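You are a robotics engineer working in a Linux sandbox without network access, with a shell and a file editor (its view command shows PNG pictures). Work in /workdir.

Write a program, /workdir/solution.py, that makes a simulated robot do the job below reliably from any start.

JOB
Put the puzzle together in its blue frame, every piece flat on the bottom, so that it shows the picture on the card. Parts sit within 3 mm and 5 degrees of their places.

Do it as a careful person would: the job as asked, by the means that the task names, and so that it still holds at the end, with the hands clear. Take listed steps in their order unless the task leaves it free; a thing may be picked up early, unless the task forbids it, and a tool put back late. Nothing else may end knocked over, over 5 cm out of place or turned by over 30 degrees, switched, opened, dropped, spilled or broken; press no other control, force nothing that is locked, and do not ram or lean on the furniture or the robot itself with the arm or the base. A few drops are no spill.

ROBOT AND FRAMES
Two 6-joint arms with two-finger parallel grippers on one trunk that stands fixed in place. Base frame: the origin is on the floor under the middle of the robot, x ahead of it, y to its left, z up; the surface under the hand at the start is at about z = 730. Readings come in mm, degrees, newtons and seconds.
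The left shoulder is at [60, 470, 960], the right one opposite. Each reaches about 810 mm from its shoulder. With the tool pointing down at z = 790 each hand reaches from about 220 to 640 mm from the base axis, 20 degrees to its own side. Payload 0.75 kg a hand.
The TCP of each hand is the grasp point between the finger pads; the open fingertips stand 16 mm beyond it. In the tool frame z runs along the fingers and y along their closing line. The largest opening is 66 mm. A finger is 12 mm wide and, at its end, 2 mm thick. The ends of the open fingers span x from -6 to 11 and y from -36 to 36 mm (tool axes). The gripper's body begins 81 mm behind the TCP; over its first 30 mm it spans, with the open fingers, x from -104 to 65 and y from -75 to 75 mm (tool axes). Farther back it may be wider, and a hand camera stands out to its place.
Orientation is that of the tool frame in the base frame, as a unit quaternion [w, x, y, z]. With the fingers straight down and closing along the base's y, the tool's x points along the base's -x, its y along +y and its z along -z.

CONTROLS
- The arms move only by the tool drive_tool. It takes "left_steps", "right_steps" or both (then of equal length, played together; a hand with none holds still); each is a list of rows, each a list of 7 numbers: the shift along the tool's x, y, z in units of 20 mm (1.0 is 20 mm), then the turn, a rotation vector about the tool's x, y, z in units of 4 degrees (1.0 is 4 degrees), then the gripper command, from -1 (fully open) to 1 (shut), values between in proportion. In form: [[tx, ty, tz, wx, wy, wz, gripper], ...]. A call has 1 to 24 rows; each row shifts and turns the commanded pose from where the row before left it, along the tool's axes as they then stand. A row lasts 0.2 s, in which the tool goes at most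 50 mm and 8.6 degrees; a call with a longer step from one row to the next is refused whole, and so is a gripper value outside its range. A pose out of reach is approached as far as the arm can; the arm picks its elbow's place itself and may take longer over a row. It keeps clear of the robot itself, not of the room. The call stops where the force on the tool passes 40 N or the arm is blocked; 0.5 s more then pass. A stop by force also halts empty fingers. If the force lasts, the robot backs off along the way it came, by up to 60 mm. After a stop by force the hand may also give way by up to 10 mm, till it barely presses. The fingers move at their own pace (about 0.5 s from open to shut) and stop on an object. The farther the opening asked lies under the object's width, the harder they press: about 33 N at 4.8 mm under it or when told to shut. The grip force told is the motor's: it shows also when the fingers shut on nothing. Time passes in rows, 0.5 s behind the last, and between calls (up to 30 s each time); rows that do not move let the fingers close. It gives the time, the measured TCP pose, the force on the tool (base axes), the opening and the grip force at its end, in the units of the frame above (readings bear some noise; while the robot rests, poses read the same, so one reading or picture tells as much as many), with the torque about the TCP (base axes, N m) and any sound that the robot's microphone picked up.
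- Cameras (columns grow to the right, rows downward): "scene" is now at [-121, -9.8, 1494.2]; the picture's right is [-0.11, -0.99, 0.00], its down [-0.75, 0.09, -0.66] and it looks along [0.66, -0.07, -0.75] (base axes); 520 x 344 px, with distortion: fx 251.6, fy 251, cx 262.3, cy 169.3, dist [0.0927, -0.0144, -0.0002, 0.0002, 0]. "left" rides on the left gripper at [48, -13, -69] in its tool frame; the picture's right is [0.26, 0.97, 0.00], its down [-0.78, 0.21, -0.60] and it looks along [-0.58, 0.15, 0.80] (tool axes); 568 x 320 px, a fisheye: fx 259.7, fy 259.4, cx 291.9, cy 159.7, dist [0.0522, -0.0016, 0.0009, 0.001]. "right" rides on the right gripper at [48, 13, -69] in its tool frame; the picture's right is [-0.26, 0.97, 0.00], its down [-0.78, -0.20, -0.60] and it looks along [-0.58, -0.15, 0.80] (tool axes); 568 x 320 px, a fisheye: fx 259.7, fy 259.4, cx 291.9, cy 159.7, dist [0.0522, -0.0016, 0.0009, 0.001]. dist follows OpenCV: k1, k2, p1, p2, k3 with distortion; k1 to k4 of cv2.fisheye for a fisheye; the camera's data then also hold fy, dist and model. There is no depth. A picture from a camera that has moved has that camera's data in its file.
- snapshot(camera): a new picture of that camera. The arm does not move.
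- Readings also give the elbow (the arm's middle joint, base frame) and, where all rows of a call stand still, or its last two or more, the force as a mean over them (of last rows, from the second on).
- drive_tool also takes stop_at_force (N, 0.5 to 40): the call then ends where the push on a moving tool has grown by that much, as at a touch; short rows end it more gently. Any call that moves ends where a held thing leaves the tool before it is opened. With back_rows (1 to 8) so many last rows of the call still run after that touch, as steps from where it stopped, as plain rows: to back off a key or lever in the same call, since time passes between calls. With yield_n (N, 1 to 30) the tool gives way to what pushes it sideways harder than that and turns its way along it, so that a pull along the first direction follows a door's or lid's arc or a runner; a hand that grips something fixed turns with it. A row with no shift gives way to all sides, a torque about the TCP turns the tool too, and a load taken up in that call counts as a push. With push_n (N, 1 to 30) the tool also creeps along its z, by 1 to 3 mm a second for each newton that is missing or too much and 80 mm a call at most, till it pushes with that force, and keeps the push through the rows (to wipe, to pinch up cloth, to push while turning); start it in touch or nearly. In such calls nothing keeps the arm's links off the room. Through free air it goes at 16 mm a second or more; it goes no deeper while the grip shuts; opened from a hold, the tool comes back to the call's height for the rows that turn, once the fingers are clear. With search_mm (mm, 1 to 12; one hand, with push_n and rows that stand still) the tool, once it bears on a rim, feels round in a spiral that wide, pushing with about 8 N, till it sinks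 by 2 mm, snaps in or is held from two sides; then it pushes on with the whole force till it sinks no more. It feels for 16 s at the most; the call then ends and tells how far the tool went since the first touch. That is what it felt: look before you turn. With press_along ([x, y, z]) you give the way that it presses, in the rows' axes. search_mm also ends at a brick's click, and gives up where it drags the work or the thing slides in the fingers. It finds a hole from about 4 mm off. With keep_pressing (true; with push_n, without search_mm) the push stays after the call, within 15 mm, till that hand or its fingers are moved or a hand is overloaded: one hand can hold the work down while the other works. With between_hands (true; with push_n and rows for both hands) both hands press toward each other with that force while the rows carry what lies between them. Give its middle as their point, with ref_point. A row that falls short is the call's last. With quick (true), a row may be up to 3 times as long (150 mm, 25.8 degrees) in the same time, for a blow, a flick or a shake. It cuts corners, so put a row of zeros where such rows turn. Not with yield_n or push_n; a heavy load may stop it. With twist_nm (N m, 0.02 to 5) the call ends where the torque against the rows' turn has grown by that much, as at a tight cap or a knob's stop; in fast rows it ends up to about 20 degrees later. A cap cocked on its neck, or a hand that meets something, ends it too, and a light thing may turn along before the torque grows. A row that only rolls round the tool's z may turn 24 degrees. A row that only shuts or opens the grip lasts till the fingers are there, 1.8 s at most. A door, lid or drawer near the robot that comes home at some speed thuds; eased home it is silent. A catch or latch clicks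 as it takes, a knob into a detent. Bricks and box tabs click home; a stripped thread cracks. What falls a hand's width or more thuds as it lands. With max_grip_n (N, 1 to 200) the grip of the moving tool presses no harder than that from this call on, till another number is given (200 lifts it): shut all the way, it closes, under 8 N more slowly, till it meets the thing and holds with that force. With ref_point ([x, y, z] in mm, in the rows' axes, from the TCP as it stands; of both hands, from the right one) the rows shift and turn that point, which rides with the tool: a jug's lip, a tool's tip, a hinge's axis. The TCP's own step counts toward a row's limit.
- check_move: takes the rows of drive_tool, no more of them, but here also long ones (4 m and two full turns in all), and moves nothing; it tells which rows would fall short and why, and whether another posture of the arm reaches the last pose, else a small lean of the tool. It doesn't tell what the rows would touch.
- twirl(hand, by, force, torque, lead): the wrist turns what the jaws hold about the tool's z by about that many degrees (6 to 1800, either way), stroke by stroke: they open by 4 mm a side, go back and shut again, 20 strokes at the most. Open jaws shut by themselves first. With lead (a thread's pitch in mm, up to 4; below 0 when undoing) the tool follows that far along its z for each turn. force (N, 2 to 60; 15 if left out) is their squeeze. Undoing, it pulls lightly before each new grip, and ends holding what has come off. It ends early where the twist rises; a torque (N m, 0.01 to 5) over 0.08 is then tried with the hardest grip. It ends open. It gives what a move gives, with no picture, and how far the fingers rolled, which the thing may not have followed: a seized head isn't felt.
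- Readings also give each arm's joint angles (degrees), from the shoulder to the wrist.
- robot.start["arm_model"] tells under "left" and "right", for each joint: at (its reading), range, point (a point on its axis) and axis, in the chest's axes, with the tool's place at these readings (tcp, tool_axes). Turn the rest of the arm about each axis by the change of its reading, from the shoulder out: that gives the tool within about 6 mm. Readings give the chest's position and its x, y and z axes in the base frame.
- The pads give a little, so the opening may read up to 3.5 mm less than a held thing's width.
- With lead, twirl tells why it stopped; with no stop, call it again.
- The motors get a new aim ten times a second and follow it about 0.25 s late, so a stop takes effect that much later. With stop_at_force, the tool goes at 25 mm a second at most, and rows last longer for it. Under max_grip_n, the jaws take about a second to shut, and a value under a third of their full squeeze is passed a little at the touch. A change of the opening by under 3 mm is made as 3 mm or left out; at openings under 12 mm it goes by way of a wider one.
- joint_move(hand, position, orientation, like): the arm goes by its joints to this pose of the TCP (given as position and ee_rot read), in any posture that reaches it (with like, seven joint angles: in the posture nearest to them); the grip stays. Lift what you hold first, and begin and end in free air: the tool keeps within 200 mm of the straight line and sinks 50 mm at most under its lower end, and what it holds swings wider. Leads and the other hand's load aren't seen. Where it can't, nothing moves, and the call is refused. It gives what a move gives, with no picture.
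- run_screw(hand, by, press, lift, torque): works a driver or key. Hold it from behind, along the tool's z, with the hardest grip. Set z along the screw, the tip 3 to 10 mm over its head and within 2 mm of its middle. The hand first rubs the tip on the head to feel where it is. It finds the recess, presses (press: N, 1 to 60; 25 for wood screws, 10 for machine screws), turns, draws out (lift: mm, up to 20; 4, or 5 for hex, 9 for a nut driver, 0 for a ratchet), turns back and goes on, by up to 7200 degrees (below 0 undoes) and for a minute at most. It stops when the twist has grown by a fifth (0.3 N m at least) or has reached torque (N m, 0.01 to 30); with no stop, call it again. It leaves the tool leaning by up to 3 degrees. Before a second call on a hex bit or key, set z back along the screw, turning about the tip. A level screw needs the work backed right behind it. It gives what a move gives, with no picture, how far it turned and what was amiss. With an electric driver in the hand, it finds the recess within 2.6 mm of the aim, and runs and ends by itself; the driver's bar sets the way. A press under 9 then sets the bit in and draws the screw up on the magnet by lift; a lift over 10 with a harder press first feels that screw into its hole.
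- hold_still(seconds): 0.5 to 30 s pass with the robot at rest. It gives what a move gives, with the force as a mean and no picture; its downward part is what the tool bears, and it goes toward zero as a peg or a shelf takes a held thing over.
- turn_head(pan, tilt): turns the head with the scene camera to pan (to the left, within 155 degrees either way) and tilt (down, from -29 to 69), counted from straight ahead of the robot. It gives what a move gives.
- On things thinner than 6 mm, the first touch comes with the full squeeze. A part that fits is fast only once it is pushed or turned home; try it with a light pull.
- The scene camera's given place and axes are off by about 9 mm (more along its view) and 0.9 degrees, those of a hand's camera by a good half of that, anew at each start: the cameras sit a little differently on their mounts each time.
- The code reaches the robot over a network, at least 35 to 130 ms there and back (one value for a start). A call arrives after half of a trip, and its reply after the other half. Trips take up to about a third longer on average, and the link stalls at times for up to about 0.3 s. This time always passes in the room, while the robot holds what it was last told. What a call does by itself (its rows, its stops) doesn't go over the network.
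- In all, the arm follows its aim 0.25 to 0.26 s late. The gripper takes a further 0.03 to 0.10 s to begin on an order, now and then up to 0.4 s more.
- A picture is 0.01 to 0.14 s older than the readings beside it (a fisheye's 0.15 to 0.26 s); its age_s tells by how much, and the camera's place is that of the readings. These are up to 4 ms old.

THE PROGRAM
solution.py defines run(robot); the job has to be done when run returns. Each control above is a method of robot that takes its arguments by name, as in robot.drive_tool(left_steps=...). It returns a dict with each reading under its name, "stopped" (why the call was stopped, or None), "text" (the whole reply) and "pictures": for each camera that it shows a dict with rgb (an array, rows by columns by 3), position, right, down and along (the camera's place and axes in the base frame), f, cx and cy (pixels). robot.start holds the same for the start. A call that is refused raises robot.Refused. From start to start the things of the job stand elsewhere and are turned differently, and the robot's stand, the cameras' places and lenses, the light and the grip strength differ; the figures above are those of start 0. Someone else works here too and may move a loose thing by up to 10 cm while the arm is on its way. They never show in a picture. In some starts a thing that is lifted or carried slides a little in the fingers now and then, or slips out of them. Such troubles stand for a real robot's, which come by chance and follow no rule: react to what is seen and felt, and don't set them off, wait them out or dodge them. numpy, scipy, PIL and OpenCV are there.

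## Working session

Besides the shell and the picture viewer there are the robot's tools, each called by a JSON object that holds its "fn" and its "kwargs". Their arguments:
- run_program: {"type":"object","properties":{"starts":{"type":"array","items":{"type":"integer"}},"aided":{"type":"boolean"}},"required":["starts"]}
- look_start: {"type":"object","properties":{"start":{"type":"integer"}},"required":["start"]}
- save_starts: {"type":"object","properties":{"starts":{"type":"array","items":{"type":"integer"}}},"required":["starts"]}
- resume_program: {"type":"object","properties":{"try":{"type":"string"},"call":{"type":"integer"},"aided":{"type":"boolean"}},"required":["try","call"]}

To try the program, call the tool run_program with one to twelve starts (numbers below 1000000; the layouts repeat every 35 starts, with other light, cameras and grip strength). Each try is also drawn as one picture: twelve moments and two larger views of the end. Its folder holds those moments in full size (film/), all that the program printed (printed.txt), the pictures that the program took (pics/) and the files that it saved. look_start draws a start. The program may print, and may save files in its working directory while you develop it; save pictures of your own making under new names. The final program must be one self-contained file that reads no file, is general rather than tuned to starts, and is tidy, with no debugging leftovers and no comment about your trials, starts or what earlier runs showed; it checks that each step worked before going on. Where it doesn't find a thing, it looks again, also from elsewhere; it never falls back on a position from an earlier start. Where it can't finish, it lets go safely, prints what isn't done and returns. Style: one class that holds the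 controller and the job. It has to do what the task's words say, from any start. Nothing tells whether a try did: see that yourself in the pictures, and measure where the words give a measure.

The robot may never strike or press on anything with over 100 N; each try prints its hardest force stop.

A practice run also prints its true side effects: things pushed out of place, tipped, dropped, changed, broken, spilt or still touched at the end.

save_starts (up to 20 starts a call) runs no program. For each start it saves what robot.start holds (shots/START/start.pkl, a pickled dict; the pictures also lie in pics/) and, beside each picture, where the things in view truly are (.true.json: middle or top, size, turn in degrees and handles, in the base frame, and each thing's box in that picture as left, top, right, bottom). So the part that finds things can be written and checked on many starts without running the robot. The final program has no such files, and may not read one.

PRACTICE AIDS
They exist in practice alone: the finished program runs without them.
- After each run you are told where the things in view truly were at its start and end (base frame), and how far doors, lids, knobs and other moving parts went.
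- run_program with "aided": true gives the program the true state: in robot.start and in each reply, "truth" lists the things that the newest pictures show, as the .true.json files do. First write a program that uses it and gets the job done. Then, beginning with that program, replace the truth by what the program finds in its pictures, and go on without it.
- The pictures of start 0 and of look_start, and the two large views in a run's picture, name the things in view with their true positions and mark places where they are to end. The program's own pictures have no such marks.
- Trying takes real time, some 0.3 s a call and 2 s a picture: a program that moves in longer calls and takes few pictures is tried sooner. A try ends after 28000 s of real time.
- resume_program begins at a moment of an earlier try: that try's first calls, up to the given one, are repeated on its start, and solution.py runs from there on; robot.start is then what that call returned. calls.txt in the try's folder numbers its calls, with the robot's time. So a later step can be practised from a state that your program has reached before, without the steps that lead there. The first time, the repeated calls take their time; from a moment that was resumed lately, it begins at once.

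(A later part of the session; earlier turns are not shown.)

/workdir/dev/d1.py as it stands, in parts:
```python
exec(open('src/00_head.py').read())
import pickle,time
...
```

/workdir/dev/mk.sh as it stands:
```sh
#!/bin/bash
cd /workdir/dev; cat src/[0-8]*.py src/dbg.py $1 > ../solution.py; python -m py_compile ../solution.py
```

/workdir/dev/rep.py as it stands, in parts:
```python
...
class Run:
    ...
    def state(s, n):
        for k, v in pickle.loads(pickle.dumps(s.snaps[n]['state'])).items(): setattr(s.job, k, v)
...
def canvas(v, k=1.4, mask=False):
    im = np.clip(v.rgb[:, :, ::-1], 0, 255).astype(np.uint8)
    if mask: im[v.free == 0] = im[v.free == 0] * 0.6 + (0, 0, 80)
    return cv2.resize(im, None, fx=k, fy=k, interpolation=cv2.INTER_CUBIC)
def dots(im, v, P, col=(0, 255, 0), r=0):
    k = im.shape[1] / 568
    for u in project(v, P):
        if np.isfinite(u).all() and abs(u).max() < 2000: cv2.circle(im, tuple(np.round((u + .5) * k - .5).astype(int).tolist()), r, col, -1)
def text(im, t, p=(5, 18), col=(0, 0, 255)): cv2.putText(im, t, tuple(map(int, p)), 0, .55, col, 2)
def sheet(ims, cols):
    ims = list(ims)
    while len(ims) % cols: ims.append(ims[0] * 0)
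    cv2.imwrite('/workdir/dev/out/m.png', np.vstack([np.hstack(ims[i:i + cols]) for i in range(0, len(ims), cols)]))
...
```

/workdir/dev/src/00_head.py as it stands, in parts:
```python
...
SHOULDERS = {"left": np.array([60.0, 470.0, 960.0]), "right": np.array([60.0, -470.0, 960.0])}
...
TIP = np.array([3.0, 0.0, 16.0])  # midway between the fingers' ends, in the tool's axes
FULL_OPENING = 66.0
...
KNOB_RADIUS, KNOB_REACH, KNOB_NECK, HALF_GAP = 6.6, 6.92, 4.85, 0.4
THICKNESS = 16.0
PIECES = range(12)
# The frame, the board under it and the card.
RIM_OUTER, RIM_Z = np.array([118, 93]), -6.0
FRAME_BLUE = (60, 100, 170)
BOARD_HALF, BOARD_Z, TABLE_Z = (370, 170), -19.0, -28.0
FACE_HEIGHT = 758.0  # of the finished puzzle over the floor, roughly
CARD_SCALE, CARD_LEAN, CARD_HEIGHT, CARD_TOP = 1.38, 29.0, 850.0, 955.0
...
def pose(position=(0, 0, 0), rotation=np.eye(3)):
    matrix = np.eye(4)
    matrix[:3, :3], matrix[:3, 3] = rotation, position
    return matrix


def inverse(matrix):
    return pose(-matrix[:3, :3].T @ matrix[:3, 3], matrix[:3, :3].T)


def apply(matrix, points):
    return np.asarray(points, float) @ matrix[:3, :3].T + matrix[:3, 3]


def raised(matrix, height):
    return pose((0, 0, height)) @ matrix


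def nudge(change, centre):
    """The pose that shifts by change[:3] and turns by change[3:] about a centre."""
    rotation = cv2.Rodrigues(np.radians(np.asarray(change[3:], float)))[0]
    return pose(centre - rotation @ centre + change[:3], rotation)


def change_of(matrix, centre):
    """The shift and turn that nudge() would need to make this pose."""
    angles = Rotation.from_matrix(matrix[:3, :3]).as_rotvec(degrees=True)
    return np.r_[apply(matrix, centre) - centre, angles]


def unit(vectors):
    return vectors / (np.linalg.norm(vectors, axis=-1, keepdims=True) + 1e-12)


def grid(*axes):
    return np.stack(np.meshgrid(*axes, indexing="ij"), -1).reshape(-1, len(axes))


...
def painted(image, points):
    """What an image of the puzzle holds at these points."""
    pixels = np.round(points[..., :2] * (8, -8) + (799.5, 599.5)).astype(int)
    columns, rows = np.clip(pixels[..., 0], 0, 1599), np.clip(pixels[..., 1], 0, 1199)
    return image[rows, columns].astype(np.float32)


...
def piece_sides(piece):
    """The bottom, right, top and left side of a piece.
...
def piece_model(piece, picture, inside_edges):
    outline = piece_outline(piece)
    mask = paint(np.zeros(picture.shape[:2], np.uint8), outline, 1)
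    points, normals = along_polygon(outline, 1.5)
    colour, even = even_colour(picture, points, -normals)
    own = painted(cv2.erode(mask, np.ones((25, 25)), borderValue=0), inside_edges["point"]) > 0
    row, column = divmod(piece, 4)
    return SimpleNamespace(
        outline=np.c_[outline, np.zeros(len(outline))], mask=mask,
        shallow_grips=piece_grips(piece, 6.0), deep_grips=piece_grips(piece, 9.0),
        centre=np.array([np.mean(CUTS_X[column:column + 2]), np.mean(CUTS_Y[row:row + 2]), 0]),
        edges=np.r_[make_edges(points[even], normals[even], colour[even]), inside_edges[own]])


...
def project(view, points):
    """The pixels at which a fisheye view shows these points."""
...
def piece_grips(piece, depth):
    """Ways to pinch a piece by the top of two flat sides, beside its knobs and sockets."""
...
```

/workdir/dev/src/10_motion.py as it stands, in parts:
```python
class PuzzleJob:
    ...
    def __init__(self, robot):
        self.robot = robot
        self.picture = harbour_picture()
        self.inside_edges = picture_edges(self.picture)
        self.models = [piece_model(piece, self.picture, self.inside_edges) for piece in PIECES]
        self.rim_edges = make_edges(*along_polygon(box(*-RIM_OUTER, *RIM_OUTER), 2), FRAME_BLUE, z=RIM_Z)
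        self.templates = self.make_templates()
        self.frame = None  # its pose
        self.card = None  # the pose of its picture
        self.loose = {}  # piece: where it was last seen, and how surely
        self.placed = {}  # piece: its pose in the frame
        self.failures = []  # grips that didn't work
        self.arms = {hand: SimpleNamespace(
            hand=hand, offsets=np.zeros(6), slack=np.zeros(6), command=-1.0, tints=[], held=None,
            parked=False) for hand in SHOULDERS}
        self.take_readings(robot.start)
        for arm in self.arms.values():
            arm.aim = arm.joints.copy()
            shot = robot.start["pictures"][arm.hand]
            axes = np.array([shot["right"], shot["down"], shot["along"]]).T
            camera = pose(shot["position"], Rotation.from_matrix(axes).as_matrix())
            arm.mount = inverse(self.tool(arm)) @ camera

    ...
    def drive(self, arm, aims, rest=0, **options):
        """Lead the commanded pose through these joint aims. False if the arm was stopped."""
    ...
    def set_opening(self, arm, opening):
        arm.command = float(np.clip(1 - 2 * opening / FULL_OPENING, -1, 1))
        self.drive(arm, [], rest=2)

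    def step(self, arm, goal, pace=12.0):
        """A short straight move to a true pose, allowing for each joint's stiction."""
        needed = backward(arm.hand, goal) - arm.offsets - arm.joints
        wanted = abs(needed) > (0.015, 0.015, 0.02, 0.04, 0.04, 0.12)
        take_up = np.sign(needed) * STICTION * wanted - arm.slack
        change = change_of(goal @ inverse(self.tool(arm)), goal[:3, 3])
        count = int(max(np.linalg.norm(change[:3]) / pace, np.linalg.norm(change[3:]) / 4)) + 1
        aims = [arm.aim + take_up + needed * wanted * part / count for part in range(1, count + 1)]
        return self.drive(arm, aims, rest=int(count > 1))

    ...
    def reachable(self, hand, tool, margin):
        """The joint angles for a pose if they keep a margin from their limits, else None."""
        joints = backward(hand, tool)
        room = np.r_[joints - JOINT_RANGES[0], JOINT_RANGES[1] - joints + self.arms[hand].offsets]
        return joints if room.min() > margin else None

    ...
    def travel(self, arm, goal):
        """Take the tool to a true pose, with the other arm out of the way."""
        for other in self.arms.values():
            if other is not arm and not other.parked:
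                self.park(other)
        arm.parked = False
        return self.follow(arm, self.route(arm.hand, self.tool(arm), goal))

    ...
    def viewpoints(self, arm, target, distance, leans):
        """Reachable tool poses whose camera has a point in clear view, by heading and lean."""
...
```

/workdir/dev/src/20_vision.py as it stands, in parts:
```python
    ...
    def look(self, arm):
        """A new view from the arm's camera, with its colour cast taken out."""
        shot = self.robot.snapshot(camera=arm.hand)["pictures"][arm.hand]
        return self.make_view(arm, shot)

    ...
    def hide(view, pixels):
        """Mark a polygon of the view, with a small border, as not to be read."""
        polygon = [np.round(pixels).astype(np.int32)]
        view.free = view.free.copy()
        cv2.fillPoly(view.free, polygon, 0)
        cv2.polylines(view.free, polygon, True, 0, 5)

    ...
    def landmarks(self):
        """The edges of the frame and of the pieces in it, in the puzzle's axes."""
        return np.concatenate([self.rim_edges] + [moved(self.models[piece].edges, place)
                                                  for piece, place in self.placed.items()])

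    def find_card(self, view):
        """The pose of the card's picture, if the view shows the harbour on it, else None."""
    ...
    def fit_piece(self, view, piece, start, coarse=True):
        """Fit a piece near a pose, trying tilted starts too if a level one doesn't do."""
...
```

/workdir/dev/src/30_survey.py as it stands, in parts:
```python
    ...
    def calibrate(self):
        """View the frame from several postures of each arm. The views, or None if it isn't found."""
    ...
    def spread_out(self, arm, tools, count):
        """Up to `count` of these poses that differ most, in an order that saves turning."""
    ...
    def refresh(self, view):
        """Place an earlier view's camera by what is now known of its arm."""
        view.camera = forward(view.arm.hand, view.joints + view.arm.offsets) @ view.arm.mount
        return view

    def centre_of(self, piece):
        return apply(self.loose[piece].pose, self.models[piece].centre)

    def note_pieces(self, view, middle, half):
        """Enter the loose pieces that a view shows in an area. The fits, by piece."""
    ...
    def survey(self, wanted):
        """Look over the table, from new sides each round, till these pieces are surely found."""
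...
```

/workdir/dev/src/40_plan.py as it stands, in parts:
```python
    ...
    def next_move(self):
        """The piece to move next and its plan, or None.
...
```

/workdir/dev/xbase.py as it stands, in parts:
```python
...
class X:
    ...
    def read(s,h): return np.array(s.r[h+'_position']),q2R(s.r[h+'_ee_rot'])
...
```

View /workdir/dev/out/m.png

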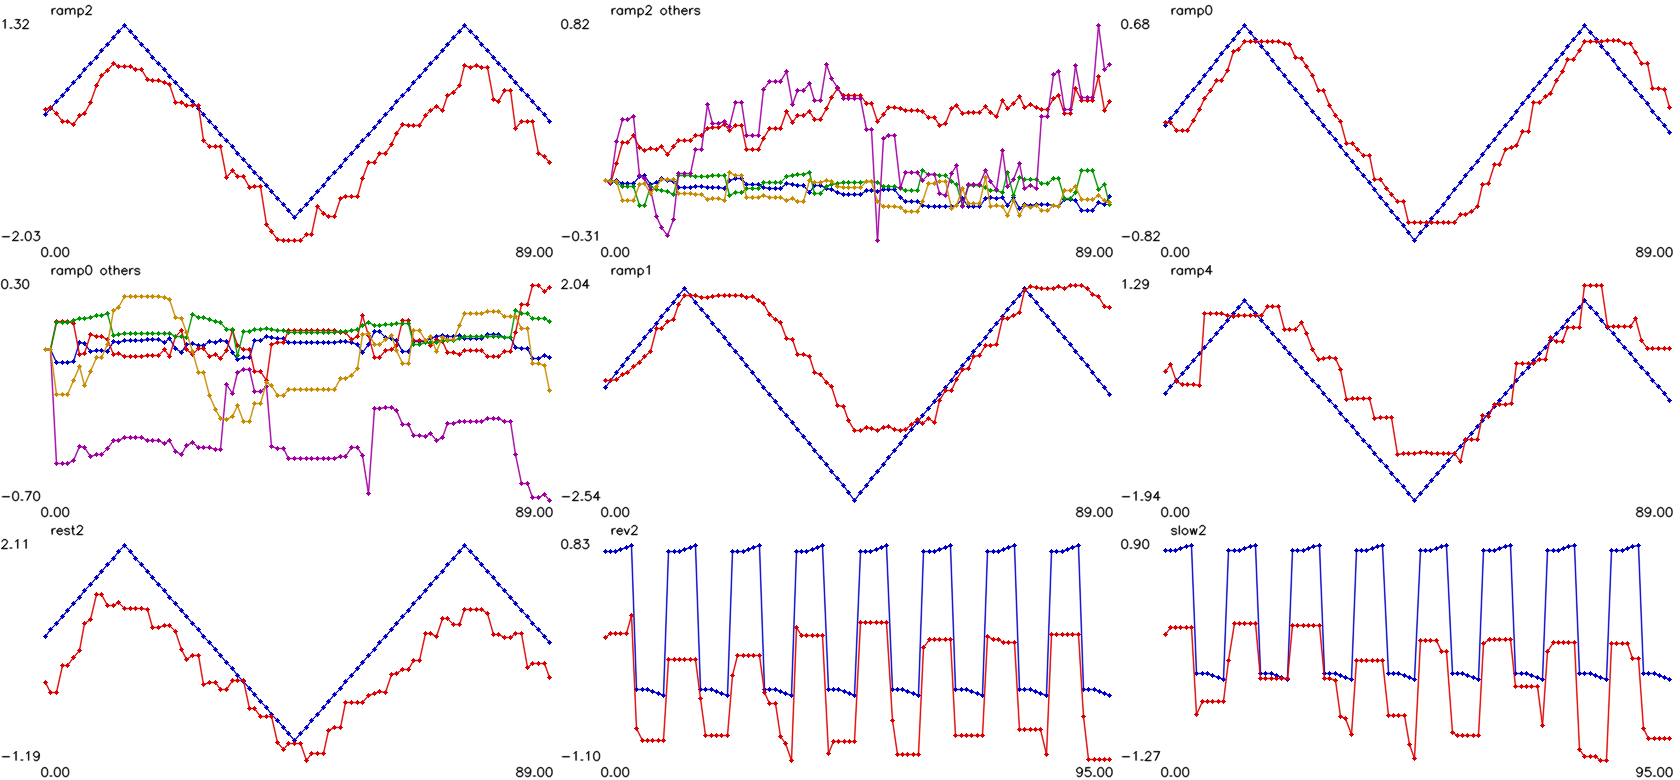

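```bash
cd /workdir/dev; python - <<'E'
import re
p='src/00_head.py'; s=open(p).read()
s=s.replace('RIM_OUTER, RIM_Z = np.array([118, 93]), -6.0','RIM_OUTER, RIM_WIDTH, RIM_Z = np.array([118, 93]), 17.5, -8.5')
s=s.replace('BOARD_HALF, BOARD_Z, TABLE_Z = (370, 170), -19.0, -28.0','BOARD_Z = -21.5')
s=s.replace('FACE_HEIGHT = 758.0','FACE_HEIGHT = 760.5')
s=s.replace('piece_grips(piece, 6.0)','piece_grips(piece, 5.5)')
open(p,'w').write(s)
p='src/10_motion.py'; s=open(p).read()
s=s.replace("return self.drive(arm, aims, rest=int(count > 1))","return self.drive(arm, aims, rest=1)")
s=s.replace("""        self.frame = None  # its pose
""","""        self.frame = None  # its pose, level
        self.puzzle = None  # its pose as the arm at work sees it from close by
""")
open(p,'w').write(s)
E
cat > src/50_hands.py <<'E'

    # ---- Picking up ----

    def sight_piece(self, arm, piece, search):
        """Fit a loose piece in a new view, searching round its last place if asked. The fit, or None."""
        view, known = self.look(arm), self.loose[piece]
        centre = self.centre_of(piece)
        fit = self.fit_piece(view, piece, known.pose, coarse=False)
        if search or fit.support < 0.55:
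            known.quality = 0
            found = self.note_pieces(view, centre[:2], (140, 140)).get(piece, fit)
            fit = max(fit, found, key=lambda each: each.support)
        if fit.support < 0.5:
            self.loose.pop(piece, None)
            return None
        self.loose[piece] = SimpleNamespace(pose=fit.pose, quality=1.0 + 0.3 * fit.support, doubt=0.0)
        return fit

    def pick(self, arm, piece, grip):
        """Take a piece by a planned grip and lift it. False, with an empty hand, if that failed."""
        expected, centre = self.loose[piece].pose, self.models[piece].centre
        self.set_opening(arm, min(grip.width + 13, FULL_OPENING))
        if not self.travel(arm, raised(expected @ grip.tool, 50)):
            return self.give_up(arm, piece, grip)
        fit = self.sight_piece(arm, piece, search=True)
        if not fit:
            self.note("NOT THERE")
            return False
        change = change_of(inverse(expected) @ fit.pose, centre)
        if (np.linalg.norm(change[:3]) > 25 or np.linalg.norm(change[3:]) > 12
                or self.reachable(arm.hand, fit.pose @ grip.tool, 1.5) is None):
            self.note("ELSEWHERE", change)
            return False
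        height = 15.0
        for _ in range(10):
            if not self.step(arm, fit.pose @ pose((0, 0, height)) @ grip.tool):
                return self.give_up(arm, piece, grip)
            fit = self.sight_piece(arm, piece, search=False)
            if not fit:
                self.note("VANISHED")
                self.rise(arm, 50)
                return False
            miss = change_of(inverse(fit.pose) @ self.tool(arm) @ inverse(grip.tool), apply(grip.tool, TIP))
            along, across = abs(miss[:2] @ grip.facing), abs(miss[1::-1] @ grip.facing)
            self.note("pick", height, miss, fit.support)
            if height == 0 and along < 1.5 and across < 2.0 and abs(miss[2]) < 1.0:
                break
            height = 0.0 if along < 3 and across < 3.5 and miss[2] < height + 4 else 15.0
        else:
            return self.give_up(arm, piece, grip)
        self.set_opening(arm, grip.width - 7)
        arm.held = SimpleNamespace(piece=piece, width=grip.width, pose=inverse(self.tool(arm)) @ fit.pose)
        self.note("shut", arm.opening, grip.width)
        if abs(arm.opening - grip.width + 1) < 3.2:
            self.rise(arm, 35)
            if self.sight_held(arm, self.look(arm)):
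                del self.loose[piece]
                return True
        return self.give_up(arm, piece, grip)

    def give_up(self, arm, piece, grip):
        """Let go, get clear, and remember that this grip didn't work."""
        self.note("GIVE UP", piece)
        self.failures.append((piece, arm.hand, id(grip)))
        arm.held = None
        self.set_opening(arm, FULL_OPENING)
        self.rise(arm, 45)
        return False

    def rise(self, arm, height):
        tool = self.tool(arm)
        return self.step(arm, raised(tool, min(height, max(830 - tool[2, 3], 0))), pace=15)

    def sight_held(self, arm, view):
        """Update how the piece lies in the fingers and mask it in the view. False if it is gone."""
        held, model = arm.held, self.models[arm.held.piece]
        if arm.opening < held.width - 4.5:
            self.note("GONE", arm.opening)
            return False
        start = self.tool(arm) @ held.pose
        fit = self.fit(view, model.edges, start, (1, 1, 1, 2, 2, 1), (4, 2, 2))
        if fit.support < 0.65:
            fit = max(fit, self.fit_piece(view, held.piece, start), key=lambda each: each.support)
        self.note("held", change_of(inverse(start) @ fit.pose, model.centre), fit.support)
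        if fit.support < 0.4:
            return False
        held.pose = inverse(self.tool(arm)) @ fit.pose
        prism = apply(fit.pose, np.r_[model.outline, model.outline - (0, 0, THICKNESS)])
        pixels = project(view, prism).reshape(2, -1, 2)
        for part in np.linspace(0, 1, 7):
            self.hide(view, pixels[0] + part * (pixels[1] - pixels[0]))
        return True

    # ---- Putting in ----

    def sight_puzzle(self, view, tracking):
        """Update the poses of the frame and the pieces in it from a view. False if it isn't seen."""
        freedom, reaches = ((0.6, 0.6, 0.6, 0.2, 0.2, 0.2), (4, 2, 2)) if tracking else (
            (4, 4, 3, 0.8, 0.8, 1), (14, 9, 5, 3, 2))
        fit = self.fit(view, self.landmarks(), self.puzzle, freedom, reaches)
        if tracking and fit.support < 0.4:
            return self.sight_puzzle(view, False)
        self.note("frame", change_of(inverse(self.puzzle) @ fit.pose, np.zeros(3)), fit.support, fit.count)
        if fit.support < 0.3:
            return False
        self.puzzle = fit.pose
        for piece, place in self.placed.items():
            own = self.fit(view, self.models[piece].edges, self.puzzle @ place,
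                           (0.7, 0.7, 0.02, 0.02, 0.02, 0.8), (5, 3, 2))
            if own.count > 20:
                self.enter_placed(piece, inverse(self.puzzle) @ own.pose)
        return True

    def enter_placed(self, piece, place):
        centre = self.models[piece].centre
        self.placed[piece] = nudge(change_of(place, centre) * (1, 1, 0, 0, 0, 1), centre)

    def seat(self, piece):
        """The pose in the frame that leaves a piece most room between its neighbours."""
        sides, centre = piece_sides(piece), self.models[piece].centre
        slopes, shifts = list(0.3 * np.eye(3)), [0.0] * 3
        for index, (normal, distance, joint) in enumerate(sides):
            if joint and joint[2] in self.placed:
                head = joint[0] + joint[1] * KNOB_REACH * normal
                spots = [(head, normal), (head, normal[::-1]), (head, normal[::-1])]
                spots += [(normal * distance + sides[other][0] * sides[other][1], normal)
                          for other in (index - 1, index - 3)]
                for point, direction in spots:
                    point, direction = np.r_[point, 0], np.r_[direction, 0]
                    slopes.append([*direction[:2], np.radians(np.cross(point - centre, direction)[2])])
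                    shifts.append((apply(self.placed[joint[2]], point) - point) @ direction)
        x, y, yaw = np.linalg.lstsq(np.array(slopes), np.array(shifts), rcond=None)[0]
        return nudge((x, y, 0, 0, 0, yaw), centre)

    def steer(self, arm, goal, pace=6.0):
        """Step the held piece to a pose in the frame and look. Its underside's offsets from its
        seat, with the height over the floor last. Raises Lost if the piece or the frame isn't seen."""
        self.step(arm, self.puzzle @ goal @ inverse(arm.held.pose), pace)
        view = self.look(arm)
        if not (self.sight_held(arm, view) and self.sight_puzzle(view, tracking=True)):
            raise LookupError
        model = self.models[arm.held.piece]
        underside = model.outline - (0, 0, THICKNESS)
        place = inverse(self.puzzle) @ self.tool(arm) @ arm.held.pose
        self.note("  at", change_of(place, model.centre - (0, 0, THICKNESS)), "goal", change_of(goal, model.centre)[[0, 1, 2, 5]])
        return apply(place, underside) - apply(goal, underside) + (0, 0, goal[2, 3])

    def interlock(self, arm):
        """Start the held piece into its neighbours. False if it won't go.

        The arm is least exact along its reach, so the piece touches down a little short and slides
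        outward till it sinks in.
        """
        piece = arm.held.piece
        outward = unit((self.tool(arm)[:3, 3] - SHOULDERS[arm.hand]) * (1, 1, 0)) @ self.frame[:3, :3]
        across = np.cross((0, 0, 1), outward)
        for aside in (0, 0, 0, 0.6, -0.6, 0, 1.1, -1.1, 0, 0.6, -0.6, 0):
            for attempt in range(5):
                start = pose(aside * across - 1.8 * outward + (0, 0, THICKNESS + 2.5))
                offsets = self.steer(arm, start @ self.seat(piece))
                if (np.abs(offsets @ across).max() < 0.5 + 0.1 * attempt and offsets[:, 2].max() < THICKNESS + 5
                        and np.abs(offsets @ outward).max() < 1.4):
                    break
            end = pose(aside * across + 1.5 * outward + (0, 0, THICKNESS - 5))
            offsets = self.steer(arm, end @ self.seat(piece), pace=0.8)
            self.note("SWEEP", offsets[:, 2].min(), offsets[:, 2].max())
            if offsets[:, 2].max() < THICKNESS - 1.2:
                return True
        return False

    def lowest_height(self, arm):
        """How far over the floor the held piece has to stay for the fingers to clear the others."""
        half = arm.held.width / 2
        spans = np.outer((-1, 1), (half + 2, half + 5, half + 8)).ravel()
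        ends = apply(inverse(arm.held.pose), np.r_[grid((-2, 3, 8), spans, [16]), grid((-7, 12), spans, [8])])
        return max(0.0, (self.top_at(ends) - ends[:, 2]).max())

    def lower(self, arm):
        """Take the held piece past the rim and as far down as the fingers allow."""
        piece, lowest = arm.held.piece, self.lowest_height(arm)
        inward = -sum((np.r_[normal, 0] for normal, _, joint in piece_sides(piece) if not joint), np.zeros(3))
        rim = THICKNESS + RIM_Z
        for margin in (1.0, 1.3, 1.8, 2.4) if inward.any() else ():
            self.steer(arm, pose(margin * inward + (0, 0, rim + 2.5)))
            offsets = self.steer(arm, pose(margin * inward + (0, 0, max(lowest - 1.5, rim - 5))), pace=2.0)
            self.note("RIM", offsets[:, 2].min(), offsets[:, 2].max(), lowest)
            if offsets[:, 2].max() < max(rim - 1.0, lowest + 0.6):
                break
        for _ in range(4):
            offsets = self.steer(arm, pose((0, 0, lowest - 0.3)), pace=3.0)
            self.note("LOWER", np.abs(offsets[:, :2]).max(), offsets[:, 2].min(), offsets[:, 2].max(), lowest)
            if offsets[:, 2].min() < lowest + 1.0 and np.abs(offsets[:, :2]).max() < 0.9:
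                break

    def insert(self, arm):
        """Bring the held piece into its place. False if that failed."""
        piece = arm.held.piece
        if not self.travel(arm, self.frame @ pose((0, 0, 42)) @ inverse(arm.held.pose)):
            return False
        view, self.puzzle = self.look(arm), self.frame
        if not (self.sight_held(arm, view) and self.sight_puzzle(view, tracking=False)):
            return False
        try:
            self.steer(arm, raised(self.seat(piece), THICKNESS + 8), pace=12)
            if any(joint and joint[2] in self.placed for _, _, joint in piece_sides(piece)):
                if not self.interlock(arm):
                    return False
            self.lower(arm)
        except LookupError:
            return False
        return True

    def release(self, arm):
        """Open the fingers a little, rise, and note where the piece now lies."""
        held, arm.held = arm.held, None
        self.loose[held.piece] = SimpleNamespace(pose=self.tool(arm) @ held.pose, quality=0.0, doubt=9.0)
        self.set_opening(arm, min(held.width + 9, FULL_OPENING))
        self.rise(arm, 35)

    def put_down(self, arm, rest):
        """Set the held piece down at a resting pose. False if it was lost on the way."""
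        if not self.travel(arm, raised(rest, 35) @ inverse(arm.held.pose)):
            return False
        if not self.sight_held(arm, self.look(arm)):
            return False
        for height in (5.0, 0.0):
            self.step(arm, raised(rest, height) @ inverse(arm.held.pose))
        return True

    def top_at(self, points):
        """The height of the board, the frame or a piece in it under points in the puzzle's axes."""
        outside = (np.abs(points[..., :2]) - RIM_OUTER).max(-1)
        tops = np.select([outside > 0, outside > -RIM_WIDTH], [BOARD_Z, RIM_Z], -THICKNESS)
        for piece in self.placed:
            tops[(outside <= -RIM_WIDTH) & (painted(self.models[piece].mask, points) > 0)] = 0
        return tops

    def note(self, *values):
        print(self.robot.t, *[round(float(v), 2) if isinstance(v, (float, np.floating)) else v for v in values])
E
cat > e2.py <<'E'
class T(PuzzleJob):
    def go(s):
        views = s.calibrate()
        for v in views:
            s.refresh(v)
            if s.card is None: s.card = s.find_card(v)
        for v in views: s.note_pieces(v, s.frame[:2, 3], (300, 500))
        s.survey(PIECES)
        print('frame', s.frame[:3, 3], 'card', s.card is not None, {i: round(float(k.quality), 2) for i, k in s.loose.items()})
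        for k in range(N):
            p = s.next_move()
            if not p: break
            piece, (arm, grip, rest) = p
            s.robot.tag = f'pick{piece}'
            print('== piece', piece, arm.hand, grip.facing, np.degrees(np.arccos(-grip.tool[2, 2])).round(), rest is not None, 'call', len(s.robot.log))
            if not s.pick(arm, piece, grip): continue
            s.robot.tag = f'put{piece}'
            ok = s.insert(arm) if rest is None else s.put_down(arm, rest)
            s.release(arm)
            if rest is None:
                v = s.look(arm); s.sight_puzzle(v, False)
                f = s.fit_piece(v, piece, s.puzzle)
                c = change_of(inverse(s.puzzle) @ f.pose, s.models[piece].centre); print('RESULT', ok, c, f.support)
                if abs(c[2]) > 2: break
                del s.loose[piece]; s.enter_placed(piece, inverse(s.puzzle) @ f.pose)
        for i, P in s.placed.items(): print(i, change_of(P, s.models[i].centre)[[0, 1, 5]], end='; ')
        for t in s.spread_out(arm, list(s.viewpoints(arm, s.frame[:3, 3], 200, (0, 15, 30)).values()), 4):
            s.travel(arm, t); s.look(arm)
N = 24
def run(robot): spied(robot, T, 'go')
E
cat > src/dbg.py <<'E'


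import pickle, time, builtins
np.set_printoptions(precision=2, suppress=True, linewidth=200)
_lines = []
def print(*a, end='\n'): _lines.append(' '.join(map(str, a)) + end)
class Spy:
    def __init__(s, robot): s.r = robot; s.log = []; s.start = robot.start; s.Refused = robot.Refused; s.job = None; s.tag = ''; s.t = 0
    def __getattr__(s, name):
        def call(**kw):
            rep = getattr(s.r, name)(**kw); s.t = rep.get('time_s', s.t)
            e = dict(name=name, kw=kw, tag=s.tag, t=s.t, rep={k: v for k, v in rep.items() if k != 'pictures'})
            if name == 'snapshot':
                shot = dict(rep['pictures'][kw['camera']]); shot['rgb'] = None; e['shot'] = shot; e['n'] = sum(x['name'] == 'snapshot' for x in s.log)
                j = s.job
                e['state'] = pickle.loads(pickle.dumps(dict(arms=j.arms, frame=j.frame, puzzle=j.puzzle, card=j.card, loose=j.loose, placed=j.placed)))
                print('   snap', e['n'], 'call', len(s.log) + 1)
            if name == 'check_move' and 'short' in rep['text']: print('CHECK', rep['text'][:200].replace('\n', '|'))
            if name == 'drive_tool' and (rep['stopped'] or 'short' in rep['text']): print('STOP', s.tag, rep['stopped'], rep['text'][:300].replace('\n', '|'))
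            s.log.append(e); return rep
        return call
def spied(robot, cls, method):
    spy = Spy(robot); job = spy.job = cls(spy); t = time.process_time()
    try: getattr(job, method)()
    finally:
        open('notes.txt', 'w').write(''.join(_lines))
        pickle.dump(dict(log=spy.log, start=robot.start), open('log.pkl', 'wb')); builtins.print('placed', len(job.placed), 'cpu', round(time.process_time() - t), 'sim', spy.t, 'calls', len(spy.log))
E
./mk.sh e2.py
```

```text
(no output)
```

{"fn": "run_program", "kwargs": {"starts": [0]}}

```text
start 0: the program ran to its end; ended at 363 s after 382 calls; force stops 0; side effects: none; picture: runs/017_start0/film.png
truly, at the start (base frame, mm): puzzle piece middle [315.0, 137.0, 747.0], turned -67.0 degrees; puzzle piece middle [325.0, -30.0, 747.0], turned 104.0 degrees; puzzle piece middle [458.0, -497.0, 747.0], turned -57.0 degrees; puzzle piece middle [556.0, -19.0, 747.0], turned 111.0 degrees; puzzle piece middle [569.0, -600.0, 746.0], turned -85.0 degrees; puzzle piece middle [327.0, -506.0, 747.0], turned -90.0 degrees; puzzle piece middle [629.0, 133.0, 743.0], turned -177.0 degrees; puzzle piece middle [414.0, -635.0, 738.0], turned -105.0 degrees; puzzle piece middle [499.0, 127.0, 747.0], turned 86.0 degrees; puzzle piece middle [416.0, 51.0, 747.0], turned -14.0 degrees; puzzle piece middle [605.0, -378.0, 746.0], turned -10.0 degrees; puzzle piece middle [340.0, -427.0, 747.0], turned -103.0 degrees; puzzle frame middle [430.0, -225.0, 745.0], turned -90.0 degrees; cream project board middle [430.0, -225.0, 737.0], turned -90.0 degrees
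truly, at the end (base frame, mm): puzzle piece middle [315.0, 137.0, 747.0], turned -67.0 degrees; puzzle piece middle [423.0, -149.0, 752.0], turned -91.0 degrees; puzzle piece middle [475.0, -155.0, 752.0], turned -86.0 degrees; puzzle piece middle [556.0, -19.0, 747.0], turned 111.0 degrees; puzzle piece middle [425.0, -202.0, 761.0], turned -88.0 degrees; puzzle piece middle [471.0, -199.0, 752.0], turned -88.0 degrees; puzzle piece middle [629.0, 133.0, 743.0], turned -177.0 degrees; puzzle piece middle [414.0, -635.0, 738.0], turned -105.0 degrees; puzzle piece middle [480.0, -250.0, 752.0], turned -88.0 degrees; puzzle piece middle [416.0, 51.0, 747.0], turned -14.0 degrees; puzzle piece middle [605.0, -378.0, 746.0], turned -9.0 degrees; puzzle piece middle [474.0, -299.0, 752.0], turned -89.0 degrees; puzzle frame middle [431.0, -224.0, 745.0], turned -90.0 degrees; cream project board middle [430.0, -225.0, 737.0], turned -90.0 degrees; harbour picture card middle [755.0, -338.0, 841.0], turned -99.0 degrees
placed 5 cpu 14 sim 362.6 calls 382
```

```bash
cd /workdir/runs/017_start0; grep -v -E "held|snap|frame \[|pick " notes.txt | cut -c1-130 | head -150
```

```text
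== piece 8 right [1. 0.] 10.0 False call 30
64.5 shut 47.0 48.2
70.7   at [ 0.87  5.05 26.72  0.56  0.2  -0.31] goal [ 0.  0. 24.  0.]
72.1   at [ 0.03 -1.96  8.9  -0.04  0.15 -0.29] goal [ 1. -1. 10.  0.]
73.8   at [ 2.34 -1.14  3.27 -0.15 -0.26  0.12] goal [ 1.  -1.   2.5  0. ]
73.8 RIM 3.1 3.44 0.0
75.0   at [-0.19  0.5   0.26  0.06  0.02  0.06] goal [ 0.   0.  -0.3  0. ]
75.0 LOWER 0.54 0.23 0.29 0.0
RESULT True [0.02 0.43 0.41 0.5  0.17 0.06] 0.9746835443037974
== piece 9 right [-0. -1.] 10.0 False call 54
87.3 shut 52.1 53.2
93.4   at [ 1.23  4.43 25.6   0.32 -0.09  0.23] goal [-0.06  0.59 24.    0.14]
94.7   at [-2.43 -0.7  19.73  0.4   0.12  0.42] goal [ 0.89 -0.91 18.5   0.16]
95.8   at [ 2.53 -2.5  16.78 -0.27 -0.06 -0.11] goal [ 0.85 -0.92 18.5   0.14]
96.9   at [ 0.84 -0.56 18.27  0.03  0.08  0.13] goal [ 0.82 -0.88 18.5   0.17]
99.8   at [-0.26  1.22 10.27  0.22  0.1   0.33] goal [-0.95  1.88 11.    0.13]
99.8 SWEEP 10.14 10.41
100.9   at [-0.44  0.61 10.11  0.14  0.16 -0.51] goal [ 0. -1. 10.  0.]
102.6   at [ 0.34 -1.12  5.39 -0.22 -0.24  0.1 ] goal [ 0.   -1.    3.69  0.  ]
102.6 RIM 5.19 5.6 5.19
103.7   at [-0.66  0.17  5.2   0.05  0.36 -0.02] goal [0.   0.   4.89 0.  ]
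103.7 LOWER 0.67 5.01 5.39 5.19
RESULT True [-0.73  0.05  0.38  0.34 -0.2  -0.02] 0.751269035532995
== piece 10 left [-1. -0.] 10.0 True call 86
118.6 shut 47.0 48.2
CHECK right hand would fall short: row 6, 7, 8, 9 (row 6: the arm would meet the other arm; short by 36.0 mm and 2.0 degrees; no c
CHECK right hand would fall short: row 6, 7, 8, 9 (row 6: the arm would meet the other arm; short by 31.0 mm and 2.0 degrees; no c
CHECK right hand would fall short: row 6, 7, 8, 9 (row 6: the arm would meet the other arm; short by 30.0 mm and 2.0 degrees; no c
CHECK right hand would fall short: row 6, 7, 8, 9 (row 6: the arm would meet the other arm; short by 28.0 mm and 2.0 degrees; no c
CHECK right hand would fall short: row 6, 7, 8, 9 (row 6: the arm would meet the other arm; short by 46.0 mm and 2.0 degrees; no c
CHECK right hand would fall short: row 6, 7, 8, 9 (row 6: the arm would meet the other arm; short by 19.0 mm and 1.0 degrees; no c
CHECK right hand would fall short: row 6, 7, 8, 9 (row 6: the arm would meet the other arm; short by 22.0 mm and 2.0 degrees; no c
CHECK right hand would fall short: row 6, 7, 8, 9 (row 6: the arm would meet the other arm; short by 34.0 mm and 2.0 degrees; no c
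CHECK right hand would fall short: row 6, 7, 8, 9 (row 6: the arm would meet the other arm; short by 12.0 mm and 1.0 degrees; no c
CHECK right hand would fall short: row 6, 7, 8, 9 (row 6: the arm would meet the other arm; short by 46.0 mm and 9.0 degrees; no c
CHECK right hand would fall short: row 6, 7, 8, 9 (row 6: the arm would meet the other arm; short by 57.0 mm and 11.0 degrees; no 
CHECK right hand would fall short: row 6, 7, 8, 9 (row 6: the arm would meet the other arm; short by 14.0 mm and 1.0 degrees; no c
CHECK right hand would fall short: row 6, 7, 8, 9 (row 6: the arm would meet the other arm; short by 12.0 mm and 1.0 degrees; no c
CHECK right hand would fall short: row 6, 7, 8, 9 (row 6: the arm would meet the other arm; short by 10.0 mm and 1.0 degrees; no c
CHECK right hand would fall short: row 6, 7, 8, 9 (row 6: the arm would meet the other arm; short by 44.0 mm and 3.0 degrees; no c
CHECK right hand would fall short: row 6, 7, 8, 9 (row 6: the arm would meet the other arm; short by 28.0 mm and 5.0 degrees; no c
CHECK right hand would fall short: row 6, 7, 8, 9 (row 6: the arm would meet the other arm; short by 53.0 mm and 16.0 degrees; no 
CHECK right hand would fall short: row 6, 7, 8, 9 (row 6: the arm would meet the other arm; short by 84.0 mm and 25.0 degrees; no 
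CHECK right hand would fall short: row 6, 7, 8, 9 (row 6: the arm would meet the other arm; short by 27.0 mm and 5.0 degrees; no c
CHECK right hand would fall short: row 6, 7, 8, 9 (row 6: the arm would meet the other arm; short by 30.0 mm and 2.0 degrees; no c
CHECK right hand would fall short: row 6, 7, 8, 9 (row 6: the arm would meet the other arm; short by 111.0 mm and 32.0 degrees; no
CHECK right hand would fall short: row 6, 7, 8, 9 (row 6: the arm would meet the other arm; short by 58.0 mm and 4.0 degrees; no c
CHECK right hand would fall short: row 7, 8, 9 (row 7: the arm would meet the other arm; short by 76.0 mm and 4.0 degrees; no clea
CHECK right hand would fall short: row 7, 8, 9 (row 7: the arm would meet the other arm; short by 89.0 mm and 4.0 degrees; no clea
CHECK right hand would fall short: row 7, 8, 9 (row 7: the arm would meet the other arm; short by 96.0 mm and 5.0 degrees; no clea
CHECK right hand would fall short: row 7, 8, 9 (row 7: the arm would meet the other arm; short by 116.0 mm and 5.0 degrees; no cle
CHECK right hand would fall short: row 7, 8, 9 (row 7: the arm would meet the other arm; short by 103.0 mm and 5.0 degrees; no cle
CHECK right hand would fall short: row 7, 8, 9 (row 7: the arm would meet the other arm; short by 121.0 mm and 6.0 degrees; no cle
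== piece 4 right [0. 1.] 18.0 False call 132
148.4 shut 44.9 46.2
158.8   at [-0.78  0.09 27.27  0.11 -0.28  0.1 ] goal [-0.53  0.21 24.    0.19]
160.1   at [-0.81  0.71 19.46  0.29  0.36  0.27] goal [ 0.68 -1.14 18.5   0.23]
161.2   at [ 0.82 -2.57 17.7  -0.17 -0.05  0.1 ] goal [ 0.7  -1.25 18.5   0.22]
162.2   at [ 1.2  -1.16 17.79  0.1  -0.11  0.36] goal [ 0.7  -1.25 18.5   0.22]
165.1   at [-1.08  0.82 12.96  2.56  0.17  0.12] goal [-1.51  1.27 11.    0.27]
165.1 SWEEP 11.19 14.74
166.2   at [ 0.27 -0.41  9.48  0.46 -0.43  0.65] goal [ 1.  0. 10.  0.]
168.0   at [ 0.1   0.14  1.67 -0.13 -0.14  0.22] goal [1.  0.  2.5 0. ]
168.0 RIM 1.55 1.78 0.0
169.1   at [-0.79  0.39  0.91  0.08  0.73 -0.32] goal [ 0.   0.  -0.3  0. ]
169.1 LOWER 1.01 0.58 1.24 0.0
170.2   at [ 0.04  0.11 -0.41 -0.19 -0.05  0.03] goal [ 0.   0.  -0.3  0. ]
170.2 LOWER 0.12 -0.55 -0.28 0.0
RESULT True [ 0.06  0.01 -0.7  -0.24  0.13  0.1 ] 0.852589641434263
== piece 10 right [-1. -0.] 10.0 False call 170
194.9 GIVE UP 10
== piece 10 right [-1. -0.] 18.0 False call 197
205.8 shut 47.0 48.2
211.8   at [-4.66  1.41 24.59  0.36  0.2   0.53] goal [-0.77  0.31 24.    0.18]
213.1   at [ 0.23  0.17 19.27  0.1   0.25  0.15] goal [ 0.13 -1.29 18.5   0.11]
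214.3   at [ 0.57 -2.16 17.21 -0.17 -0.06 -0.07] goal [ 0.16 -1.28 18.5   0.07]
217.2   at [-1.53  0.94 11.71 -0.14  0.21  0.45] goal [-1.39  1.73 11.    0.14]
217.2 SWEEP 11.55 11.85
218.3   at [ 0.58 -0.83  7.04 -0.08 -0.19 -0.62] goal [ 0. -1. 10.  0.]
219.8   at [ 0.76 -1.82  4.39 -0.45 -0.2  -0.  ] goal [ 0.  -1.   2.5  0. ]
219.8 RIM 4.11 4.66 0.0
221.1   at [-1.46  0.48  1.13  0.3   0.12  0.19] goal [ 0.   0.  -0.3  0. ]
221.1 LOWER 1.54 0.96 1.31 0.0
222.2   at [-0.87  0.47  0.57  0.17  0.11  0.22] goal [ 0.   0.  -0.3  0. ]
222.2 LOWER 0.96 0.45 0.69 0.0
223.4   at [-0.81  0.68  0.7   0.35  0.11  0.24] goal [ 0.   0.  -0.3  0. ]
223.4 LOWER 0.91 0.5 0.89 0.0
224.6   at [-0.83  0.67  0.81  0.19  0.13  0.07] goal [ 0.   0.  -0.3  0. ]
224.6 LOWER 0.86 0.68 0.95 0.0
RESULT True [-0.73  0.66  0.84  0.4   0.16 -0.  ] 0.8601823708206687
== piece 11 right [-0. -1.] 10.0 False call 234
237.3 shut 48.9 50.2
242.5   at [-2.36  3.34 25.6   0.35  0.4  -0.13] goal [-0.74  0.78 24.    0.1 ]
243.8   at [-0.59  0.25 19.01  0.36 -0.07  0.28] goal [-0.06 -0.97 18.5   0.04]
244.9   at [ 0.26 -2.9  17.16 -0.42  0.17 -0.44] goal [-0.04 -1.03 18.5  -0.01]
246.1   at [ 0.6  -0.43 17.47  0.4   0.   -0.03] goal [-0.02 -1.07 18.5   0.01]
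247.2   at [ 0.19 -2.28 19.07 -0.3  -0.56  0.22] goal [-0.01 -1.11 18.5  -0.03]
250.5   at [-2.27  4.52 16.16  0.45  0.38  0.1 ] goal [-1.24  1.95 11.   -0.01]
250.5 SWEEP 15.81 16.52
251.8   at [ 0.51 -1.53 14.3  -0.29  0.1  -0.04] goal [-0.02 -1.04 18.5   0.05]
253.7   at [-0.39 -0.03 12.14  0.23  0.09 -0.97] goal [-0.82 -0.11 11.   -1.09]
253.7 SWEEP 11.99 12.28
254.8   at [-0.64 -1.01  8.55 -0.15  0.07 -0.28] goal [-1. -1. 10.  0.]
256.3   at [-0.4  -0.36  5.19  0.31  0.26 -0.12] goal [-1.   -1.    4.03  0.  ]
256.3 RIM 4.95 5.44 5.53
257.5   at [-0.39 -0.29  5.29 -0.06  0.06  0.14] goal [0.   0.   5.23 0.  ]
257.5 LOWER 0.45 5.24 5.34 5.53
RESULT True [-0.47 -0.29 -0.16  0.44 -0.08  0.25] 0.8158995815899581
== piece 5 right [-1. -0.] 0.0 False call 273
269.5 shut 51.0 52.2
276.1   at [-0.62  4.5  25.62  0.55  0.5   0.23] goal [ 0.04  0.26 24.    0.43]
277.4   at [ 0.65 -1.51 18.13  0.06 -0.15  0.25] goal [ 1.13 -1.16 18.5   0.43]
278.6   at [ 2.06 -3.11 17.85 -0.57 -0.16  0.44] goal [ 1.14 -1.16 18.5   0.4 ]
279.7   at [ 1.32 -0.25 17.81  0.19 -0.07  0.38] goal [ 1.14 -1.17 18.5   0.39]
280.8   at [ 1.94 -2.86 16.9  -0.33 -0.13  0.32] goal [ 1.12 -1.17 18.5   0.36]
282.1   at [ 1.32 -1.28 16.8   0.06  0.02  0.37] goal [ 1.08 -1.18 18.5   0.35]
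284.8   at [-0.64  1.29 14.77  0.22  0.11  0.4 ] goal [-0.9   1.46 11.    0.33]
284.8 SWEEP 14.62 14.92
285.9   at [ 0.19 -0.19 14.82 -0.64 -0.21 -0.18] goal [ 1.01 -0.95 18.5   0.4 ]
287.1   at [ 1.19 -1.06 18.33 -0.44 -0.1  -0.27] goal [ 0.89 -1.44 18.5   0.16]
288.2   at [ 0.92 -1.71 18.56 -0.06  0.05 -0.02] goal [ 0.56 -1.58 18.5   0.14]
291.3   at [-1.52  1.28 16.05  0.63  0.31  0.56] goal [-1.49  1.02 11.    0.13]
291.3 SWEEP 15.62 16.48
292.4   at [-0.1  -1.13 14.9  -0.25 -0.24 -0.23] goal [ 0.47 -1.48 18.5   0.26]
293.6   at [ 0.9  -2.13 16.98 -0.4  -0.34  0.07] goal [ 0.5  -1.67 18.5   0.16]
296.3   at [-3.54  4.22 16.2   0.9   1.21  0.76] goal [-1.45  0.87 11.    0.12]
296.3 SWEEP 15.23 17.18
297.6   at [-1.65 -2.84 16.34 -0.86 -0.74 -1.87] goal [ 0.03 -2.25 18.5  -0.28]
298.8   at [-0.51 -2.69 15.46 -0.02 -0.47 -1.07] goal [-0.43 -2.52 18.5  -0.44]
301.1   at [-2.02  0.57 15.44  0.57  0.67  0.04] goal [-2.52  0.   11.   -0.37]
301.1 SWEEP 14.87 16.01
302.2   at [ 1.05 -1.89 15.63 -0.16 -0.33 -0.29] goal [ 0.29 -1.89 18.5  -0.36]
303.4   at [ 1.4  -2.38 17.05 -0.06 -0.3  -0.31] goal [ 0.27 -1.9  18.5  -0.4 ]
304.5   at [-0.37 -1.75 18.63 -0.1  -0.06 -0.47] goal [ 0.15 -1.92 18.5  -0.45]
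307.6   at [-4.46  2.13 15.74  0.92  2.93 -0.07] goal [-1.94  0.72 11.   -0.44]
307.6 SWEEP 13.76 17.89
308.7   at [ 0.38 -1.95 15.44 -0.02 -0.57 -0.4 ] goal [-0.43 -2.2  18.5  -0.37]
309.9   at [ 0.16 -2.19 15.49 -0.26 -0.54 -0.55] goal [-0.37 -2.43 18.5  -0.64]
311.0   at [-0.82 -2.75 18.36 -0.12 -0.13 -0.69] goal [-0.37 -2.39 18.5  -0.64]
314.1   at [-2.68  1.73 15.73  0.65  0.37 -0.52] goal [-2.34  0.32 11.   -0.58]
314.1 SWEEP 15.26 16.2
315.2   at [-0.64 -2.53 15.98 -0.23 -0.06 -0.7 ] goal [-1.12 -2.94 18.5  -0.54]
316.4   at [-0.61 -3.5  16.43 -0.29 -0.41 -0.66] goal [-1.05 -2.73 18.5  -0.38]
319.1   at [-4.58  1.17 16.24  0.25  0.36 -0.16] goal [-2.96 -0.12 11.   -0.41]
319.1 SWEEP 15.95 16.52
320.4   at [-0.19 -1.93 16.1   0.02  0.03 -0.5 ] goal [ 0.78 -1.42 18.5  -0.4 ]
321.5   at [ 1.72 -1.74 16.2  -0.06 -0.26 -0.47] goal [ 0.86 -1.47 18.5  -0.47]
324.2   at [-1.17  1.46 15.57  0.49  0.56 -0.14] goal [-1.1   1.16 11.   -0.46]
324.2 SWEEP 15.09 16.06
325.4   at [ 0.55 -0.76 15.91  0.14 -0.04 -0.4 ] goal [-0.04 -2.01 18.5  -0.22]
```

```bash
cd /workdir/dev; grep -n -A40 "== piece 5" ../runs/017_start0/notes.txt | cut -c1-120 | head -75; cat > g1.py <<'E'
from rep import *
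R=Run(sys.argv[1]); ims=[]
for n in map(int,sys.argv[3:]):
    v=R.view(n); j=R.job; im=canvas(v,float(sys.argv[2]))
    if n+1<len(R.snaps): R.state(n+1)
    P=j.puzzle if j.puzzle is not None else j.frame
    if P is not None: dots(im,v,apply(P,j.landmarks()['point']))
    a=j.arms[v.arm.hand]
    if a.held: dots(im,v,apply(j.tool(v.arm)@a.held.pose,j.models[a.held.piece].edges['point']),(255,0,255))
    for i,k in j.loose.items(): dots(im,v,apply(k.pose,j.models[i].outline),(0,255,255))
    text(im,str(n)); ims.append(im)
sheet(ims,2 if len(ims)<=4 else 3)
E
```

```text
344:== piece 5 right [-1. -0.] 0.0 False call 273
345-   snap 103 call 276
346-   snap 104 call 278
347-266.5 pick 15.0 [-2.53  0.55 15.91 -0.25 -0.11  0.19] 0.94
348-   snap 105 call 280
349-267.7 pick 0.0 [-0.89  0.73 -0.45  0.35  0.33  0.34] 0.98
350-269.5 shut 51.0 52.2
351-   snap 106 call 283
352-270.9 held [ 0.31  0.74  0.18  0.31 -0.11 -0.63] 0.9
353-   snap 107 call 285
354-274.8 held [-0.1   0.01  0.11  0.03  0.03 -0.02] 0.94
355-274.8 frame [-0.77  0.92  0.85 -0.34  0.1  -0.11] 0.73 557
356-   snap 108 call 287
357-276.1 held [-0.02  0.    0.02 -0.01 -0.   -0.  ] 0.9
358-276.1 frame [-0.12 -0.26 -0.05  0.06 -0.   -0.02] 0.73 625
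359-276.1   at [-0.62  4.5  25.62  0.55  0.5   0.23] goal [ 0.04  0.26 24.    0.43]
360-   snap 109 call 289
361-277.4 held [-0.02 -0.    0.02 -0.    0.   -0.03] 0.91
362-277.4 frame [ 0.14  0.2  -0.09  0.07 -0.04  0.14] 0.72 569
363-277.4   at [ 0.65 -1.51 18.13  0.06 -0.15  0.25] goal [ 1.13 -1.16 18.5   0.43]
364-   snap 110 call 291
365-278.6 held [ 0.01  0.   -0.02  0.01 -0.    0.01] 0.91
366-278.6 frame [-0.26  0.17  0.17  0.07  0.07 -0.02] 0.76 580
367-278.6   at [ 2.06 -3.11 17.85 -0.57 -0.16  0.44] goal [ 1.14 -1.16 18.5   0.4 ]
368-   snap 111 call 293
369-279.7 held [ 0.01 -0.   -0.01 -0.01 -0.02  0.01] 0.89
370-279.7 frame [ 0.37  0.    0.23 -0.12 -0.11 -0.01] 0.75 592
371-279.7   at [ 1.32 -0.25 17.81  0.19 -0.07  0.38] goal [ 1.14 -1.17 18.5   0.39]
372-   snap 112 call 295
373-280.8 held [-0.01 -0.    0.01 -0.    0.    0.  ] 0.91
374-280.8 frame [-0.07 -0.04 -0.16  0.03  0.07 -0.02] 0.75 578
375-280.8   at [ 1.94 -2.86 16.9  -0.33 -0.13  0.32] goal [ 1.12 -1.17 18.5   0.36]
376-   snap 113 call 297
377-282.1 held [ 0.01  0.   -0.02 -0.01 -0.01 -0.  ] 0.9
378-282.1 frame [-0.18 -0.12 -0.04 -0.08 -0.    0.04] 0.74 582
379-282.1   at [ 1.32 -1.28 16.8   0.06  0.02  0.37] goal [ 1.08 -1.18 18.5   0.35]
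380-   snap 114 call 299
381-284.8 held [-0.02 -0.    0.03  0.    0.01  0.01] 0.89
382-284.8 frame [-0.13  0.33  0.23  0.08  0.01 -0.1 ] 0.7 554
383-284.8   at [-0.64  1.29 14.77  0.22  0.11  0.4 ] goal [-0.9   1.46 11.    0.33]
384-284.8 SWEEP 14.62 14.92
```

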